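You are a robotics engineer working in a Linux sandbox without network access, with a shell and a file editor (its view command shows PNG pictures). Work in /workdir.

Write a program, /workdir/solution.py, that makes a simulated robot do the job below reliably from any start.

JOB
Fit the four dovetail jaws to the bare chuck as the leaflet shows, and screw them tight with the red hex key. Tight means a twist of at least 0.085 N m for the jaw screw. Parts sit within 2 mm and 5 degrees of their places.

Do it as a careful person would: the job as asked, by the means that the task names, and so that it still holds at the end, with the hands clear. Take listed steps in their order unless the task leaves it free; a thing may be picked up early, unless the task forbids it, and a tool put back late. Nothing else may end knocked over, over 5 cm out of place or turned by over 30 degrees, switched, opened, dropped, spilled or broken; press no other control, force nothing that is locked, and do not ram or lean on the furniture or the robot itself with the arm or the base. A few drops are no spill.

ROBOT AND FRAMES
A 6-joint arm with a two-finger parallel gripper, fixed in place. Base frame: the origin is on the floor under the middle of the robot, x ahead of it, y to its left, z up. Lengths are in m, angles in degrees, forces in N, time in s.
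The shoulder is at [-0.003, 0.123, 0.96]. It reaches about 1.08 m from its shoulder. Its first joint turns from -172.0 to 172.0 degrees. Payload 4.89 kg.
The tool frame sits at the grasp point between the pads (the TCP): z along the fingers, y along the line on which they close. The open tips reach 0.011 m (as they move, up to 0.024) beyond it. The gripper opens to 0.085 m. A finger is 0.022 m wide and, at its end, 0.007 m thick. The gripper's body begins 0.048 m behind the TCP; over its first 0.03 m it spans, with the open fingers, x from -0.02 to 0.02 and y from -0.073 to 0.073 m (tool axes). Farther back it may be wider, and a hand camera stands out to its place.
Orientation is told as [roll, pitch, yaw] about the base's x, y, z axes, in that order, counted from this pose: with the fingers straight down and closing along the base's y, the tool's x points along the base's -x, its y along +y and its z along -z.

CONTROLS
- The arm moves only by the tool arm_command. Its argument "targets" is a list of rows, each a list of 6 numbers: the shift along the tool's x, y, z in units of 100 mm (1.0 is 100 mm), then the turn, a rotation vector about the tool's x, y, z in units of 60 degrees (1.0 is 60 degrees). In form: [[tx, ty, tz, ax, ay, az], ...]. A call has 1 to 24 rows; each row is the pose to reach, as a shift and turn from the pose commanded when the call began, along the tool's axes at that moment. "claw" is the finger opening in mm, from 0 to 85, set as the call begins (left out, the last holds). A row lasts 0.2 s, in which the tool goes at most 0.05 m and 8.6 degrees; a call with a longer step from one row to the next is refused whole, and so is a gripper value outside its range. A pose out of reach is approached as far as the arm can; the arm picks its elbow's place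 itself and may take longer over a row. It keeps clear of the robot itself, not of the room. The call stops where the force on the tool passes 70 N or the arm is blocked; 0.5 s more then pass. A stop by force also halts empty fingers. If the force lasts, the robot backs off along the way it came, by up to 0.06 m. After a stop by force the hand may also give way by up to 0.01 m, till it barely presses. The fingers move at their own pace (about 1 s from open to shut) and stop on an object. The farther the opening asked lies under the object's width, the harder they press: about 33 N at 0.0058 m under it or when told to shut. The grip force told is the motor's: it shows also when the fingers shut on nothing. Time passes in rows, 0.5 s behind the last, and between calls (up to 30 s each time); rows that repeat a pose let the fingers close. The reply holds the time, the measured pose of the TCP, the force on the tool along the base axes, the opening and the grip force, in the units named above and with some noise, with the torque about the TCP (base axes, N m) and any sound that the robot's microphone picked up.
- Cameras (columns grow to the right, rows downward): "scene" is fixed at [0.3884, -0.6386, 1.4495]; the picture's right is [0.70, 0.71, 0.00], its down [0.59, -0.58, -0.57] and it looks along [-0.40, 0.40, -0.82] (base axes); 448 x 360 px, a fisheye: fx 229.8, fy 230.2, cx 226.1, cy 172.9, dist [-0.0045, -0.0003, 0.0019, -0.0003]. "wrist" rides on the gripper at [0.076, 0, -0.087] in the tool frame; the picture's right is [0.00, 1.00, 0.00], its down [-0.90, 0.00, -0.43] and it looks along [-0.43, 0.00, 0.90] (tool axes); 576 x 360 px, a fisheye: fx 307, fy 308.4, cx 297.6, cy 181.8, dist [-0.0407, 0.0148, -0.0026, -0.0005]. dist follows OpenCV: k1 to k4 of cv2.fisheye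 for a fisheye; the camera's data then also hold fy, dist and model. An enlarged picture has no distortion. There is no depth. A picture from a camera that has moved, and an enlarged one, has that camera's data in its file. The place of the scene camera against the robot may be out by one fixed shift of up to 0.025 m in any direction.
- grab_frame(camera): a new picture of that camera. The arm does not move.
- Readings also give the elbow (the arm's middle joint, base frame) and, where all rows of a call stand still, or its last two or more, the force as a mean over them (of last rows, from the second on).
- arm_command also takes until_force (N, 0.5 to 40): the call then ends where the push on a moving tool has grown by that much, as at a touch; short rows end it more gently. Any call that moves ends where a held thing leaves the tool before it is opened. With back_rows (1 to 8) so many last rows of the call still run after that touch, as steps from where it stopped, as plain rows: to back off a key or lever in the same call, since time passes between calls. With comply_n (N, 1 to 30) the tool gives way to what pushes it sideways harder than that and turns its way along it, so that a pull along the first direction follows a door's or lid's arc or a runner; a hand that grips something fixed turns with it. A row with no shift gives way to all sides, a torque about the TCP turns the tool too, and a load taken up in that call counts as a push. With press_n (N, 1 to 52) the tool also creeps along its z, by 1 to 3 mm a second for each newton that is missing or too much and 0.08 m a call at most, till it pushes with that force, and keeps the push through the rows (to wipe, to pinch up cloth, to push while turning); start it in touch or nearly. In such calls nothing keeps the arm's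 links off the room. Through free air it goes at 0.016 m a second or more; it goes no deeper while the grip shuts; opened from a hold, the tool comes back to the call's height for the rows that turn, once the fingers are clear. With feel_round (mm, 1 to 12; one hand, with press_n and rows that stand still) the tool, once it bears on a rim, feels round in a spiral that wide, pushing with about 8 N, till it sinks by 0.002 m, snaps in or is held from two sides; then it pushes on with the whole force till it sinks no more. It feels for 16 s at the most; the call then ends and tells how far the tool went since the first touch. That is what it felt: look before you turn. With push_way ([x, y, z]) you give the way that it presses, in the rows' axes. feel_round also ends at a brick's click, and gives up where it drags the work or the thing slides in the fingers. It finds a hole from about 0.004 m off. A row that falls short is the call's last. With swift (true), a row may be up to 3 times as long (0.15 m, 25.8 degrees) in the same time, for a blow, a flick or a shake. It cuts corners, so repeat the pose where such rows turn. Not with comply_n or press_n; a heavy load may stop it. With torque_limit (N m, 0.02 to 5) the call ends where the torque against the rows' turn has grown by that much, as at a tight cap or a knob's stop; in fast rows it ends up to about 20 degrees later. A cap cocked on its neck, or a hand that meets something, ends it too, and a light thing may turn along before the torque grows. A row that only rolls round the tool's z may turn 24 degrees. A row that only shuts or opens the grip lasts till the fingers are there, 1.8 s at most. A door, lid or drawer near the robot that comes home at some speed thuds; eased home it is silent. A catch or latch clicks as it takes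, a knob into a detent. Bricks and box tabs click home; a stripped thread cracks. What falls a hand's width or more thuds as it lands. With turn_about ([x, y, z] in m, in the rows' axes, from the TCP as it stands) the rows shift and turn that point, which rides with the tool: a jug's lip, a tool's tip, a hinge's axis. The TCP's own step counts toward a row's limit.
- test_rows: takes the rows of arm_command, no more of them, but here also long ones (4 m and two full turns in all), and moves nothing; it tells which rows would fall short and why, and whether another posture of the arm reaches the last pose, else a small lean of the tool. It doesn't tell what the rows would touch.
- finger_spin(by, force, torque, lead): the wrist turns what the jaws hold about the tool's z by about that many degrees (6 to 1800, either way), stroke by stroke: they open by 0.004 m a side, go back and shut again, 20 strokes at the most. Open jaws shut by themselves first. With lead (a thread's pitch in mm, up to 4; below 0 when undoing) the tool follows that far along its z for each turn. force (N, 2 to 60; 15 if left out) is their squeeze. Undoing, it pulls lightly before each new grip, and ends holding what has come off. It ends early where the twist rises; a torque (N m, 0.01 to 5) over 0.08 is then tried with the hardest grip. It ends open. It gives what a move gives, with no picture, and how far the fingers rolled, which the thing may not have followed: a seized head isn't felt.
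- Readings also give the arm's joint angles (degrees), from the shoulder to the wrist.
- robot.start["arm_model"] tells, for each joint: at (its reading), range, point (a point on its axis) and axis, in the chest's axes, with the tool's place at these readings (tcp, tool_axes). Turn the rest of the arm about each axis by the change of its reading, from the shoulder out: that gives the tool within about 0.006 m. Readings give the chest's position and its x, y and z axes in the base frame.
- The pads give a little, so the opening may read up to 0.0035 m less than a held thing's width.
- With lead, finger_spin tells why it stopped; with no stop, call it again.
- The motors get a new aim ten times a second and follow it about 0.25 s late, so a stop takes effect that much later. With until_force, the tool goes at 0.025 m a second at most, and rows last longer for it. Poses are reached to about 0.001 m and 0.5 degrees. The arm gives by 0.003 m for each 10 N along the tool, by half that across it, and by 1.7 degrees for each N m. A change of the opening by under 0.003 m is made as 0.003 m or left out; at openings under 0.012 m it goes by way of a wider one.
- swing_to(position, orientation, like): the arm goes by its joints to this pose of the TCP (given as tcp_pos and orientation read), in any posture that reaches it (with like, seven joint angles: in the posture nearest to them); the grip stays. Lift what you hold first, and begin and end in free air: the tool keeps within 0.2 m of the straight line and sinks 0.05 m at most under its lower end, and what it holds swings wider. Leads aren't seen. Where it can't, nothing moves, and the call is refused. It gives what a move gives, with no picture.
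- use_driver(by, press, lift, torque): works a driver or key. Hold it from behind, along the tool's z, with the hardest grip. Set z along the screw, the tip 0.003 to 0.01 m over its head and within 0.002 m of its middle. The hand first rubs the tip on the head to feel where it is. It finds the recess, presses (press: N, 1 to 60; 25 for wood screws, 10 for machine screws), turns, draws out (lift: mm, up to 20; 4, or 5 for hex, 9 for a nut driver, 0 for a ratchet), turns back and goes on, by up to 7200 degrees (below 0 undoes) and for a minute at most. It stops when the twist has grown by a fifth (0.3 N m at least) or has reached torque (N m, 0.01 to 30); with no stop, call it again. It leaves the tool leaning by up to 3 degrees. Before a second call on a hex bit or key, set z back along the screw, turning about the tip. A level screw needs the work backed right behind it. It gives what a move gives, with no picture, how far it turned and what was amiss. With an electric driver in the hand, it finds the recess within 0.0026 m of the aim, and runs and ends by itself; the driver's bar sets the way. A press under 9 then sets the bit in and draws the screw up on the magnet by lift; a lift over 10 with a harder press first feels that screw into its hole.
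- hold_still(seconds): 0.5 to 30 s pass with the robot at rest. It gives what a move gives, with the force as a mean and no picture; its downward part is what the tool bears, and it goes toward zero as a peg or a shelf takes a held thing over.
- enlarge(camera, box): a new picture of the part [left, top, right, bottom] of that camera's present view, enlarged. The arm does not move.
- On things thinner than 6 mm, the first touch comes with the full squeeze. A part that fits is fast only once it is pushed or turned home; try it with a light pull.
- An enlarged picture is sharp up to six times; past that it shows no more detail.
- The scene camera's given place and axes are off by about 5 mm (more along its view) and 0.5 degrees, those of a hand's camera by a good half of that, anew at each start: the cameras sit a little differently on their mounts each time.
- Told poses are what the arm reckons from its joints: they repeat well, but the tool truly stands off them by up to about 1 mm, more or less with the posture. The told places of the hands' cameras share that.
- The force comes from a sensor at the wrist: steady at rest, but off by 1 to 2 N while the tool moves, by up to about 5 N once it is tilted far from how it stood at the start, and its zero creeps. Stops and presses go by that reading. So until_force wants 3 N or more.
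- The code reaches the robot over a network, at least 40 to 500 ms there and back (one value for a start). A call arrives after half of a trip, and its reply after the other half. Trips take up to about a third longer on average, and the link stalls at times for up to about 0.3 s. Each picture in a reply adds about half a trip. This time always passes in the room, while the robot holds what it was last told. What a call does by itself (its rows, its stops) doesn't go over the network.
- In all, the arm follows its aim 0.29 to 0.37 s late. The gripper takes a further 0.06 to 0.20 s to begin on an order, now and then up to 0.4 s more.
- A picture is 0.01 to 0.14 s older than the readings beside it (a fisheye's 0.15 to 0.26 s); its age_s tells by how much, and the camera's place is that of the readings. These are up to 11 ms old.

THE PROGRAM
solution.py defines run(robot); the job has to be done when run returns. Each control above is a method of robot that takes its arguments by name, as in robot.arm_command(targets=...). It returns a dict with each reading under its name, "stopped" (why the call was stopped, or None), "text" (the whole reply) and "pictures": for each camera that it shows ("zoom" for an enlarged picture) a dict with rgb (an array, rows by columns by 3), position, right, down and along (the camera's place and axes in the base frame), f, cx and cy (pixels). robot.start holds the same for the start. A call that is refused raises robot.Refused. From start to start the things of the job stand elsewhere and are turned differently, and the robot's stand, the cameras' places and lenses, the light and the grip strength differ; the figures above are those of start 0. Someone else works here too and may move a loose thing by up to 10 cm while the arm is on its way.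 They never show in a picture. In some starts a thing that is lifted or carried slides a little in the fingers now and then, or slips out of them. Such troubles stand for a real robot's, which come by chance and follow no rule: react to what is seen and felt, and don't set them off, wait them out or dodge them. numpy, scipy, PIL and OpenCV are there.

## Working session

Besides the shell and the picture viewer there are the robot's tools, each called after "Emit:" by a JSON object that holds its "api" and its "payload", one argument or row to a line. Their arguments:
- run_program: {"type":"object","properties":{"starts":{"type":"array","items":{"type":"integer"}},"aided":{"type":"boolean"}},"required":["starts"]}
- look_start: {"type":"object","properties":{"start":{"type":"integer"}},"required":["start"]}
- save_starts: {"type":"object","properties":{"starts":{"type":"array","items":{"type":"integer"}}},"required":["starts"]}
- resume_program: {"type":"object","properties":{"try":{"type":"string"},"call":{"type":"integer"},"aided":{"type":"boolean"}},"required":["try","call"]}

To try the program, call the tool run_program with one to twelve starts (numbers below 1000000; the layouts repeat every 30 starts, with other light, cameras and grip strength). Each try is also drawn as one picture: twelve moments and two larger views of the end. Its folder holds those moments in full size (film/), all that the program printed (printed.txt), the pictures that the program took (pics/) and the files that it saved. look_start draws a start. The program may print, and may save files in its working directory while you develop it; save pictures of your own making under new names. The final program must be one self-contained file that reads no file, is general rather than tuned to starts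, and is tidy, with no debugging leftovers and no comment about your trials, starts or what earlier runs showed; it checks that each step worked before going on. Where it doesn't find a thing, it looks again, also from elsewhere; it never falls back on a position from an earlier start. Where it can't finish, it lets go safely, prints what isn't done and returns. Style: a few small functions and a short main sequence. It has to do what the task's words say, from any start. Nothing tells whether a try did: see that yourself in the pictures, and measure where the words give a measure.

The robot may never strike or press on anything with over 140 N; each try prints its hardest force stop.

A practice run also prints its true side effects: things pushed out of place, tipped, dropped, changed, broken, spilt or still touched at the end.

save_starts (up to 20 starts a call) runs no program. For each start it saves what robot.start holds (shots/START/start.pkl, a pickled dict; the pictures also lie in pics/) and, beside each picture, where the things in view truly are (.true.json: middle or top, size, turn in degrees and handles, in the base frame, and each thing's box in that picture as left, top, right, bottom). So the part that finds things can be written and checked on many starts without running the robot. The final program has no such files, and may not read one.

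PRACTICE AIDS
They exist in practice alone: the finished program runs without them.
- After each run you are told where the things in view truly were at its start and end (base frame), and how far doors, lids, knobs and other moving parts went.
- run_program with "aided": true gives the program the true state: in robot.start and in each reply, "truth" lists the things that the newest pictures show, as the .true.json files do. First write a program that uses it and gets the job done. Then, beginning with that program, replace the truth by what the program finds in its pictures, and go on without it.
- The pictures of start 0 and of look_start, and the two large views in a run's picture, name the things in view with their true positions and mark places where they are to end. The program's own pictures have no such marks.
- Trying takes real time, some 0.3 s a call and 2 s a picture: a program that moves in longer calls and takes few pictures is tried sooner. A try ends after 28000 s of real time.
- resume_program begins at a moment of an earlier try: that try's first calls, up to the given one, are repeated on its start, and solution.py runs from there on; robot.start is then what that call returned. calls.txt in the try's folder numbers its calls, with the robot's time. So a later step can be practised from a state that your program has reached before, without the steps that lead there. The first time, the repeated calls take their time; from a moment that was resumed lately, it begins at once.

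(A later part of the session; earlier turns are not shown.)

Emit:
{"api": "run_program", "payload": {
  "starts": [80,81,83,85,86,87,88,89],
  "aided": true
}}

```text
start 80: the program ran to its end; ended at 2192 s after 994 calls; force stops 0; side effects: none; picture: runs/035_start80/film.png
truly, at the start (base frame, m): dovetail jaw middle [0.495, 0.254, 0.753], turned 157.0 degrees; dovetail jaw middle [0.652, 0.355, 0.753], turned -44.0 degrees; dovetail jaw middle [0.828, 0.217, 0.753], turned 38.0 degrees; dovetail jaw middle [0.555, 0.358, 0.753], turned -148.0 degrees
truly, at the end (base frame, m): dovetail jaw middle [0.68, 0.258, 0.829], turned 91.0 degrees; dovetail jaw middle [0.68, 0.192, 0.829], turned -90.0 degrees; dovetail jaw middle [0.712, 0.225, 0.829], turned 0.0 degrees; dovetail jaw middle [0.647, 0.225, 0.829], turned -180.0 degrees; jaw screw middle [0.719, 0.225, 0.827], turned -180.0 degrees; jaw screw middle [0.657, 0.114, 0.744], turned -95.0 degrees; jaw screw middle [0.68, 0.186, 0.827], turned 92.0 degrees; red hex key middle [0.747, 0.077, 0.797], turned -92.0 degrees; screw rack middle [0.647, 0.08, 0.758], turned -92.0 degrees; cherry egg cup middle [0.605, -0.05, 0.76], turned -90.0 degrees; address label middle [0.75, -0.1, 0.815], turned -90.0 degrees; label feeder middle [0.776, -0.1, 0.777], turned -90.0 degrees; miniature volcano bowl middle [0.52, -0.05, 0.751], turned -70.0 degrees; chuck jaws leaflet middle [0.99, 0.238, 0.873], turned -92.0 degrees; walnut napkin ring middle [0.605, -0.135, 0.756], turned -90.0 degrees; purpleheart ring box middle [0.52, -0.135, 0.76], turned -90.0 degrees
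truly, parts that move: postal carton left wall turns from 90 (shut) to 0 (open) degrees: 2 at the start, 2 to 2 on the way, 2 at the end; postal carton left top flap turns from 90 (shut) to 0 (open) degrees: 0 at the start, 0 to 0 on the way, 0 at the end; postal carton left bottom flap turns from 90 (shut) to 0 (open) degrees: 0 at the start, 0 to 0 on the way, 0 at the end; postal carton front top flap turns from 90 (shut) to 0 (open) degrees: 0 at the start, 0 to 0 on the way, 0 at the end; postal carton front bottom flap turns from 90 (shut) to 0 (open) degrees: 0 at the start, 0 to 0 on the way, 0 at the end
Trying again: the thing slipped out of the fingers.
Trying again: the thing slipped out of the fingers.
Trying again: the fingers did not close on the screw.
Trying again: the thing slipped out of the fingers.

start 81: the program ran to its end; ended at 1600 s after 980 calls; force stops 1, the hardest at 70 N; side effects: none; picture: runs/035_start81/film.png
truly, at the start (base frame, m): dovetail jaw middle [0.736, 0.177, 0.753], turned 180.0 degrees; dovetail jaw middle [0.714, 0.006, 0.753], turned 123.0 degrees; dovetail jaw middle [0.54, 0.231, 0.753], turned -54.0 degrees; dovetail jaw middle [0.459, 0.049, 0.753], turned 165.0 degrees; jaw screw middle [0.552, -0.116, 0.774], turned -175.0 degrees; jaw screw middle [0.598, -0.112, 0.774], turned -175.0 degrees; jaw screw middle [0.643, -0.108, 0.774], turned -175.0 degrees; jaw screw middle [0.689, -0.104, 0.774], turned -175.0 degrees; chuck jaws leaflet middle [0.902, 0.091, 0.873], turned -84.0 degrees; red hex key middle [0.743, -0.1, 0.797], turned -85.0 degrees; screw rack middle [0.643, -0.108, 0.758], turned -85.0 degrees
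truly, at the end (base frame, m): dovetail jaw middle [0.63, 0.107, 0.829], turned 90.0 degrees; dovetail jaw middle [0.597, 0.075, 0.829], turned -180.0 degrees; dovetail jaw middle [0.63, 0.042, 0.829], turned -90.0 degrees; dovetail jaw middle [0.662, 0.075, 0.829], turned 1.0 degrees; jaw screw middle [0.591, 0.075, 0.827], turned 30.0 degrees; jaw screw middle [0.669, 0.075, 0.827], turned 91.0 degrees; jaw screw middle [0.63, 0.114, 0.827], turned -59.0 degrees; jaw screw middle [0.63, 0.036, 0.827], turned 61.0 degrees; screw rack middle [0.647, -0.109, 0.758], turned -87.0 degrees; red hex key middle [0.749, -0.103, 0.797], turned -86.0 degrees; cherry egg cup middle [0.555, -0.2, 0.76], turned -90.0 degrees; chuck jaws leaflet middle [0.902, 0.091, 0.873], turned -84.0 degrees; miniature volcano bowl middle [0.47, -0.2, 0.751], turned -70.0 degrees; address label middle [0.7, -0.25, 0.815], turned -90.0 degrees; label feeder middle [0.726, -0.25, 0.777], turned -90.0 degrees; walnut napkin ring middle [0.555, -0.285, 0.756], turned -90.0 degrees
truly, parts that move: postal carton left top flap turns from 90 (shut) to 0 (open) degrees: 0 at the start, 0 to 0 on the way, 0 at the end; postal carton left wall turns from 90 (shut) to 0 (open) degrees: 2 at the start, 2 to 2 on the way, 2 at the end; postal carton left bottom flap turns from 90 (shut) to 0 (open) degrees: 0 at the start, 0 to 0 on the way, 0 at the end; postal carton front bottom flap turns from 90 (shut) to 0 (open) degrees: 0 at the start, 0 to 0 on the way, 0 at the end
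Trying again: the thing slipped out of the fingers.
Trying again: the thing slipped out of the fingers.
Trying again: the thing slipped out of the fingers.
Trying again: the screw did not go in.
Trying again: the thing slipped out of the fingers.

start 83: the program ran to its end; ended at 1437 s after 803 calls; force stops 0; side effects: none; picture: runs/035_start83/film.png
truly, at the start (base frame, m): dovetail jaw middle [0.547, 0.037, 0.753], turned 9.0 degrees; dovetail jaw middle [0.578, 0.216, 0.753], turned -153.0 degrees; dovetail jaw middle [0.703, 0.298, 0.753], turned -121.0 degrees; dovetail jaw middle [0.841, 0.184, 0.753], turned 69.0 degrees; jaw screw middle [0.596, -0.101, 0.774], turned -173.0 degrees; miniature volcano bowl middle [0.52, -0.2, 0.751], turned -70.0 degrees; cherry egg cup middle [0.605, -0.2, 0.76], turned -90.0 degrees; purpleheart ring box middle [0.52, -0.285, 0.76], turned -90.0 degrees; walnut napkin ring middle [0.605, -0.285, 0.756], turned -90.0 degrees; screw rack middle [0.688, -0.09, 0.758], turned -83.0 degrees; red hex key middle [0.787, -0.079, 0.797], turned -83.0 degrees; address label middle [0.75, -0.25, 0.815], turned -90.0 degrees; label feeder middle [0.776, -0.25, 0.777], turned -90.0 degrees; postal carton left bottom flap middle [0.545, -0.42, 0.748], turned to 0.0 degrees (shut 90.0, open 0.0); postal carton left wall middle [0.63, -0.42, 0.748], turned to 2.0 degrees (shut 90.0, open 0.0)
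truly, at the end (base frame, m): dovetail jaw middle [0.713, 0.075, 0.829], turned 0.0 degrees; dovetail jaw middle [0.68, 0.042, 0.829], turned -90.0 degrees; dovetail jaw middle [0.647, 0.075, 0.829], turned 180.0 degrees; dovetail jaw middle [0.68, 0.108, 0.829], turned 91.0 degrees; jaw screw middle [0.641, 0.075, 0.827], turned 86.0 degrees; jaw screw middle [0.719, 0.075, 0.827], turned -119.0 degrees; jaw screw middle [0.68, 0.114, 0.827], turned 1.0 degrees; jaw screw middle [0.68, 0.036, 0.827], turned -14.0 degrees; red hex key middle [0.785, -0.078, 0.797], turned -83.0 degrees; screw rack middle [0.686, -0.09, 0.758], turned -83.0 degrees; cherry egg cup middle [0.605, -0.2, 0.76], turned -90.0 degrees; miniature volcano bowl middle [0.52, -0.2, 0.751], turned -70.0 degrees; address label middle [0.75, -0.25, 0.815], turned -90.0 degrees; label feeder middle [0.776, -0.25, 0.777], turned -90.0 degrees; chuck jaws leaflet middle [1.022, 0.087, 0.873], turned -90.0 degrees; walnut napkin ring middle [0.605, -0.285, 0.756], turned -90.0 degrees
truly, parts that move: postal carton left bottom flap turns from 90 (shut) to 0 (open) degrees: 0 at the start, 0 to 0 on the way, 0 at the end; postal carton left wall turns from 90 (shut) to 0 (open) degrees: 2 at the start, 2 to 2 on the way, 2 at the end; postal carton left top flap turns from 90 (shut) to 0 (open) degrees: 0 at the start, 0 to 0 on the way, 0 at the end; postal carton front top flap turns from 90 (shut) to 0 (open) degrees: 0 at the start, 0 to 0 on the way, 0 at the end
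Trying again: the fingers did not close on the jaw.
Trying again: the thing slipped out of the fingers.
Trying again: the thing slipped out of the fingers.
Trying again: the thing slipped out of the fingers.
Trying again: the thing slipped out of the fingers.

start 85: the program ran to its end; ended at 3188 s after 1501 calls; force stops 0; side effects: none; picture: runs/035_start85/film.png
truly, at the start (base frame, m): dovetail jaw middle [0.609, 0.217, 0.753], turned 17.0 degrees; dovetail jaw middle [0.814, 0.24, 0.753], turned 175.0 degrees; dovetail jaw middle [0.919, 0.123, 0.753], turned 33.0 degrees; dovetail jaw middle [0.657, 0.058, 0.753], turned 53.0 degrees; red hex key middle [0.828, -0.082, 0.797], turned -83.0 degrees; screw rack middle [0.729, -0.095, 0.758], turned -83.0 degrees; miniature volcano bowl middle [0.62, -0.2, 0.751], turned -70.0 degrees; cherry egg cup middle [0.705, -0.2, 0.76], turned -90.0 degrees; purpleheart ring box middle [0.62, -0.285, 0.76], turned -90.0 degrees
truly, at the end (base frame, m): dovetail jaw middle [0.747, 0.075, 0.829], turned -180.0 degrees; dovetail jaw middle [0.812, 0.075, 0.829], turned 0.0 degrees; dovetail jaw middle [0.78, 0.043, 0.829], turned -90.0 degrees; dovetail jaw middle [0.78, 0.108, 0.829], turned 90.0 degrees; jaw screw middle [0.819, 0.075, 0.827], turned -121.0 degrees; jaw screw middle [0.78, 0.114, 0.827], turned -122.0 degrees; jaw screw middle [0.746, -0.005, 0.744], turned -64.0 degrees; jaw screw middle [0.78, 0.036, 0.827], turned 61.0 degrees; red hex key middle [0.828, -0.081, 0.797], turned -82.0 degrees
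truly, parts that move: postal carton left top flap turns from 90 (shut) to 0 (open) degrees: 0 at the start, 0 to 0 on the way, 0 at the end; postal carton left wall turns from 90 (shut) to 0 (open) degrees: 2 at the start, 2 to 2 on the way, 2 at the end; postal carton left bottom flap turns from 90 (shut) to 0 (open) degrees: 0 at the start, 0 to 0 on the way, 0 at the end; postal carton front bottom flap turns from 90 (shut) to 0 (open) degrees: 0 at the start, 0 to 0 on the way, 0 at the end; postal carton front top flap turns from 90 (shut) to 0 (open) degrees: 0 at the start, 0 to 0 on the way, 0 at the end
Trying again: the jaw slipped out of the fingers.
Trying again: the thing slipped out of the fingers.
Trying again: the fingers did not close on the screw.
Trying again: the fingers did not close on the screw.
Trying again: the fingers did not close on the screw.
Trying again: the screw slipped out of the fingers.
Trying again: the thing slipped out of the fingers.
Trying again: the thing slipped out of the fingers.
Trying again: no screw can be grasped.
Trying again: no screw can be grasped.
on.py", line 483, in move
    stopped = self.send(steps + steps[-1:], **options)
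  File "solution.py", line 1265, in _dropping_send
    return _send(self, steps, **options)
  File "solution.py", line 466, in send
    return self.note(self.robot.arm_command(targets=np.array(rows).tolist(), **options))
                     ~~~~~~~~~~~~~~~~~~~~~~^^^^^^^^^^^^^^^^^^^^^^^^^^^^^^^^^^^^^^^^^^^^
  File "solution.py", line 1208, in call
    if _T[1] > _CAP[0]: raise RuntimeError("development call cap")
                        ^^^^^^^^^^^^^^^^^^^^^^^^^^^^^^^^^^^^^^^^^^
RuntimeError: development call cap

start 86: the program ran to its end; ended at 13 s after 13 calls; force stops 0; side effects: none; picture: runs/035_start86/film.png
truly, at the start (base frame, m): dovetail jaw middle [0.487, 0.053, 0.753], turned 118.0 degrees; dovetail jaw middle [0.533, 0.154, 0.753], turned 122.0 degrees; dovetail jaw middle [0.632, 0.254, 0.753], turned -51.0 degrees; dovetail jaw middle [0.762, 0.271, 0.753], turned 117.0 degrees
truly, at the end (base frame, m): dovetail jaw middle [0.487, 0.053, 0.753], turned 118.0 degrees; dovetail jaw middle [0.533, 0.154, 0.753], turned 122.0 degrees; dovetail jaw middle [0.632, 0.254, 0.753], turned -51.0 degrees; dovetail jaw middle [0.762, 0.271, 0.753], turned 117.0 degrees
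Traceback (most recent call last):
  File "solution.py", line 1243, in run
    _run(_Spy(robot))
    ~~~~^^^^^^^^^^^^^
  File "solution.py", line 1273, in _run
    bench = find_bench(Hand(robot))
  File "solution.py", line 1156, in find_bench
    raise Defeat("the chuck is not to be found")
<run_path>.Defeat: the chuck is not to be found

start 87: the program ran to its end; ended at 2418 s after 1026 calls; force stops 0; side effects: none; picture: runs/035_start87/film.png
truly, at the start (base frame, m): dovetail jaw middle [0.671, 0.049, 0.753], turned -122.0 degrees; dovetail jaw middle [0.66, 0.278, 0.753], turned 33.0 degrees; dovetail jaw middle [0.675, 0.154, 0.753], turned -110.0 degrees; dovetail jaw middle [0.836, 0.233, 0.753], turned 63.0 degrees; jaw screw middle [0.657, -0.065, 0.774], turned 177.0 degrees
truly, at the end (base frame, m): dovetail jaw middle [0.83, 0.042, 0.829], turned -90.0 degrees; dovetail jaw middle [0.863, 0.075, 0.829], turned 0.0 degrees; dovetail jaw middle [0.798, 0.075, 0.829], turned -180.0 degrees; dovetail jaw middle [0.83, 0.108, 0.829], turned 89.0 degrees; jaw screw middle [0.811, 0.005, 0.752], turned 18.0 degrees; jaw screw middle [0.83, 0.114, 0.827], turned -90.0 degrees; jaw screw middle [0.833, 0.074, 0.817], turned -81.0 degrees; jaw screw middle [0.83, 0.036, 0.827], turned 90.0 degrees; red hex key middle [0.849, -0.074, 0.797], turned -93.0 degrees; screw rack middle [0.749, -0.069, 0.758], turned -93.0 degrees; cherry egg cup middle [0.755, -0.2, 0.76], turned -90.0 degrees; miniature volcano bowl middle [0.67, -0.2, 0.751], turned -70.0 degrees; address label middle [0.9, -0.25, 0.815], turned -90.0 degrees; walnut napkin ring middle [0.755, -0.285, 0.756], turned -90.0 degrees; purpleheart ring box middle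 [0.67, -0.285, 0.76], turned -90.0 degrees; label feeder middle [0.926, -0.25, 0.777], turned -90.0 degrees
truly, parts that move: postal carton left wall turns from 90 (shut) to 0 (open) degrees: 2 at the start, 2 to 2 on the way, 2 at the end; postal carton left bottom flap turns from 90 (shut) to 0 (open) degrees: 0 at the start, 0 to 0 on the way, 0 at the end; postal carton left top flap turns from 90 (shut) to 0 (open) degrees: 0 at the start, 0 to 0 on the way, 0 at the end; postal carton front bottom flap turns from 90 (shut) to 0 (open) degrees: 0 at the start, 0 to 0 on the way, 0 at the end; postal carton front top flap turns from 90 (shut) to 0 (open) degrees: 0 at the start, 0 to 0 on the way, 0 at the end
Trying again: the jaw slipped out of the fingers.
Trying again: the jaw slipped out of the fingers.
Trying again: the jaw slipped out of the fingers.
Trying again: the fingers did not close on the jaw.
Trying again: the thing slipped out of the fingers.
Trying again: the thing slipped out of the fingers.
Trying again: the thing slipped out of the fingers.

start 88: the program ran to its end; ended at 1282 s after 594 calls; force stops 0; side effects: none; picture: runs/035_start88/film.png
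truly, at the start (base frame, m): dovetail jaw middle [0.624, 0.35, 0.753], turned 147.0 degrees; dovetail jaw middle [0.567, 0.178, 0.753], turned -81.0 degrees; dovetail jaw middle [0.858, 0.344, 0.753], turned 121.0 degrees; dovetail jaw middle [0.847, 0.265, 0.753], turned 100.0 degrees; jaw screw middle [0.596, 0.046, 0.774], turned -179.0 degrees; purpleheart ring box middle [0.57, -0.185, 0.76], turned -90.0 degrees; walnut napkin ring middle [0.655, -0.185, 0.756], turned -90.0 degrees; miniature volcano bowl middle [0.57, -0.1, 0.751], turned -70.0 degrees; cherry egg cup middle [0.655, -0.1, 0.76], turned -90.0 degrees; postal carton left bottom flap middle [0.595, -0.32, 0.748], turned to 0.0 degrees (shut 90.0, open 0.0); address label middle [0.8, -0.15, 0.815], turned -90.0 degrees; postal carton front bottom flap middle [0.591, -0.35, 0.742], turned to 0.0 degrees (shut 90.0, open 0.0); postal carton left wall middle [0.68, -0.32, 0.748], turned to 2.0 degrees (shut 90.0, open 0.0); label feeder middle [0.826, -0.15, 0.777], turned -90.0 degrees; postal carton left top flap middle [0.765, -0.32, 0.748], turned to 0.0 degrees (shut 90.0, open 0.0); red hex key middle [0.788, 0.051, 0.797], turned -89.0 degrees
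truly, at the end (base frame, m): dovetail jaw middle [0.697, 0.175, 0.829], turned -179.0 degrees; dovetail jaw middle [0.73, 0.142, 0.829], turned -90.0 degrees; dovetail jaw middle [0.763, 0.175, 0.829], turned -1.0 degrees; dovetail jaw middle [0.73, 0.207, 0.829], turned 90.0 degrees; jaw screw middle [0.596, 0.046, 0.774], turned -179.0 degrees; jaw screw middle [0.642, 0.047, 0.774], turned -178.0 degrees; jaw screw middle [0.731, 0.137, 0.827], turned 101.0 degrees; jaw screw middle [0.734, 0.05, 0.774], turned -179.0 degrees; red hex key middle [0.788, 0.051, 0.797], turned -89.0 degrees; screw rack middle [0.688, 0.049, 0.758], turned -89.0 degrees; cherry egg cup middle [0.655, -0.1, 0.76], turned -90.0 degrees; address label middle [0.8, -0.15, 0.815], turned -90.0 degrees; miniature volcano bowl middle [0.57, -0.1, 0.751], turned -70.0 degrees; label feeder middle [0.826, -0.15, 0.777], turned -90.0 degrees; chuck jaws leaflet middle [1.057, 0.199, 0.873], turned -96.0 degrees
truly, parts that move: postal carton left bottom flap turns from 90 (shut) to 0 (open) degrees: 0 at the start, 0 to 0 on the way, 0 at the end; postal carton front bottom flap turns from 90 (shut) to 0 (open) degrees: 0 at the start, 0 to 0 on the way, 0 at the end; postal carton left wall turns from 90 (shut) to 0 (open) degrees: 2 at the start, 2 to 2 on the way, 2 at the end; postal carton left top flap turns from 90 (shut) to 0 (open) degrees: 0 at the start, 0 to 0 on the way, 0 at the end
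Trying again: the thing slipped out of the fingers.
Trying again: the screw did not go in.
Trying again: the screw did not go in.

start 89: the program ran to its end; ended at 2280 s after 1034 calls; force stops 0; side effects: none; picture: runs/035_start89/film.png
truly, at the start (base frame, m): dovetail jaw middle [0.845, 0.062, 0.753], turned 66.0 degrees; dovetail jaw middle [0.582, 0.255, 0.753], turned -72.0 degrees; dovetail jaw middle [0.511, 0.092, 0.753], turned 2.0 degrees; dovetail jaw middle [0.58, 0.112, 0.753], turned -130.0 degrees
truly, at the end (base frame, m): dovetail jaw middle [0.648, 0.075, 0.829], turned -180.0 degrees; dovetail jaw middle [0.68, 0.042, 0.829], turned -90.0 degrees; dovetail jaw middle [0.68, 0.107, 0.829], turned 90.0 degrees; dovetail jaw middle [0.713, 0.075, 0.829], turned 0.0 degrees; jaw screw middle [0.641, -0.094, 0.779], turned 114.0 degrees; jaw screw middle [0.68, 0.036, 0.827], turned -22.0 degrees; red hex key middle [0.699, -0.108, 0.797], turned -103.0 degrees; screw rack middle [0.602, -0.086, 0.758], turned -103.0 degrees; chuck jaws leaflet middle [1.008, 0.044, 0.873], turned -88.0 degrees; cherry egg cup middle [0.605, -0.2, 0.76], turned -90.0 degrees; address label middle [0.75, -0.25, 0.815], turned -90.0 degrees; miniature volcano bowl middle [0.52, -0.2, 0.751], turned -70.0 degrees; label feeder middle [0.776, -0.25, 0.777], turned -90.0 degrees; walnut napkin ring middle [0.605, -0.285, 0.756], turned -90.0 degrees
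truly, parts that move: postal carton left wall turns from 90 (shut) to 0 (open) degrees: 2 at the start, 2 to 2 on the way, 2 at the end; postal carton left top flap turns from 90 (shut) to 0 (open) degrees: 0 at the start, 0 to 0 on the way, 0 at the end; postal carton left bottom flap turns from 90 (shut) to 0 (open) degrees: 0 at the start, 0 to 0 on the way, 0 at the end; postal carton front bottom flap turns from 90 (shut) to 0 (open) degrees: 0 at the start, 0 to 0 on the way, 0 at the end; postal carton front top flap turns from 90 (shut) to 0 (open) degrees: 0 at the start, 0 to 0 on the way, 0 at the end
Trying again: the jaw slipped out of the fingers.
Trying again: the thing slipped out of the fingers.
Trying again: the fingers did not close on the screw.
Trying again: the thing slipped out of the fingers.
Trying again: the screw did not go in.
Trying again: the screw did not go in.
Trying again: the screw did not go in.
Trying again: the screw did not go in.
```

```bash
cd /workdir; ls; ls runs | tail -20; cat runs/035_start86/log.txt | cut -c1-400 | head -80
```

```text
final.sh
mk.sh
my
pics
runs
shots
solution.py
src
src_v1
src_v2
src_v3
src_v4
src_v5
src_v6
src_v7
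src_v8
start0
032_start24
033_start24
034_start50
034_start51
034_start52
034_start53
034_start54
034_start55
034_start56
034_start57
034_start58
034_start59
035_start80
035_start81
035_start83
035_start85
035_start86
035_start87
035_start88
035_start89
1 gra {'camera': 'wrist'} jaw [0.487, 0.053, 0.753] y118.0 t0 z[0.74, 0.767]; jaw [0.533, 0.154, 0.753] y122.0 t0 z[0.74, 0.767]; jaw [0.632, 0.254, 0.753] y-51.0 t0 z[0.74, 0.767]; jaw [0.762, 0.271, 0.753] y117.0 t0 z[0.74, 0.767]
2 arm {'claw': 85, 'n': 7} t1.3 p[0.2477, 0.2983, 1.0177] o[0.1, 0.0, 0.0] F[-0.2, 0.4, -0.4] T[-0.07, -0.02, -0.01] w0.0853 g0.1 j6 35.4 !! out of reach, approached as far as the arm can: row 1 (row 1: the arm would meet the robot's body; short by 0.009 m and 0.0 degrees)
3 arm {'claw': 85, 'n': 6} t2.3 p[0.2479, 0.2984, 1.0176] o[0.0, 0.0, 0.0] F[0.0, 0.1, -0.3] T[-0.03, 0.01, -0.01] w0.0853 g0.1 j6 35.4 !! out of reach, approached as far as the arm can: row 1 (row 1: the arm would meet the robot's body; short by 0.037 m and 0.0 degrees)
4 arm {'claw': 85, 'n': 6} t3.4 p[0.2479, 0.2984, 1.0176] o[0.0, 0.0, 0.0] F[-0.3, 0.1, -0.5] T[-0.04, -0.04, -0.01] w0.0853 g0.1 j6 35.4 !! out of reach, approached as far as the arm can: row 1 (row 1: the arm would meet the robot's body; short by 0.037 m and 0.0 degrees)
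5 arm {'claw': 85, 'n': 6} t4.4 p[0.2479, 0.2984, 1.0176] o[0.0, 0.0, 0.0] F[-0.4, 0.2, -0.5] T[-0.04, -0.04, -0.02] w0.0853 g0.0 j6 35.4 !! out of reach, approached as far as the arm can: row 1 (row 1: the arm would meet the robot's body; short by 0.037 m and 0.0 degrees)
6 arm {'claw': 85, 'n': 6} t5.5 p[0.2479, 0.2984, 1.0176] o[0.0, 0.0, 0.0] F[-0.4, 0.1, -0.3] T[-0.03, -0.05, -0.01] w0.0853 g0.1 j6 35.4 !! out of reach, approached as far as the arm can: row 1 (row 1: the arm would meet the robot's body; short by 0.037 m and 0.0 degrees)
7 arm {'claw': 85, 'n': 6} t6.5 p[0.2479, 0.2984, 1.0176] o[0.0, 0.0, 0.0] F[-0.4, 0.0, -0.4] T[-0.02, -0.06, -0.01] w0.0853 g0.0 j6 35.4 !! out of reach, approached as far as the arm can: row 1 (row 1: the arm would meet the robot's body; short by 0.037 m and 0.0 degrees)
8 arm {'claw': 85, 'n': 6} t7.6 p[0.2479, 0.2984, 1.0176] o[0.0, 0.0, 0.0] F[-0.6, 0.1, -0.6] T[-0.04, -0.08, -0.01] w0.0853 g0.1 j6 35.4 !! out of reach, approached as far as the arm can: row 1 (row 1: the arm would meet the robot's body; short by 0.037 m and 0.0 degrees)
9 arm {'claw': 85, 'n': 6} t8.7 p[0.2479, 0.2984, 1.0176] o[0.0, 0.0, 0.0] F[-0.4, 0.2, -0.5] T[-0.04, -0.05, 0.0] w0.0853 g0.1 j6 35.4 !! out of reach, approached as far as the arm can: row 1 (row 1: the arm would meet the robot's body; short by 0.037 m and 0.0 degrees)
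10 arm {'claw': 85, 'n': 6} t9.7 p[0.2479, 0.2984, 1.0176] o[0.0, 0.0, 0.0] F[-0.5, 0.0, -0.6] T[-0.03, -0.07, -0.01] w0.0853 g0.1 j6 35.4 !! out of reach, approached as far as the arm can: row 1 (row 1: the arm would meet the robot's body; short by 0.037 m and 0.0 degrees)
11 arm {'claw': 85, 'n': 6} t10.8 p[0.2479, 0.2984, 1.0176] o[0.0, 0.0, 0.0] F[-0.3, 0.2, -0.3] T[-0.05, -0.05, 0.0] w0.0853 g0.1 j6 35.4 !! out of reach, approached as far as the arm can: row 1 (row 1: the arm would meet the robot's body; short by 0.037 m and 0.0 degrees)
12 arm {'claw': 85, 'n': 6} t11.8 p[0.2479, 0.2985, 1.0176] o[0.0, 0.0, 0.0] F[-0.4, 0.3, -0.5] T[-0.06, -0.06, -0.01] w0.0853 g0.1 j6 35.4 !! out of reach, approached as far as the arm can: row 1 (row 1: the arm would meet the robot's body; short by 0.037 m and 0.0 degrees)
13 arm {'claw': 85, 'n': 6} t12.8 p[0.2479, 0.2984, 1.0176] o[0.0, 0.0, 0.0] F[-0.3, 0.2, -0.2] T[-0.04, -0.04, -0.01] w0.0853 g0.2 j6 35.4 !! out of reach, approached as far as the arm can: row 1 (row 1: the arm would meet the robot's body; short by 0.037 m and 0.0 degrees)
## 13 t13 Traceback (most recent call last):
  File "solution.py", line 1243, in run
    _run(_Spy(robot))
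    ~~~~^^^^^^^^^^^^^
  File "solution.py", line 1273, in _run
    bench = find_bench(Hand(robot))
  File "solution.py", line 1156, in find_bench
    raise Defeat("the chuck is not to be found")
<run_path>.Defeat: the chuck is not to be found
```

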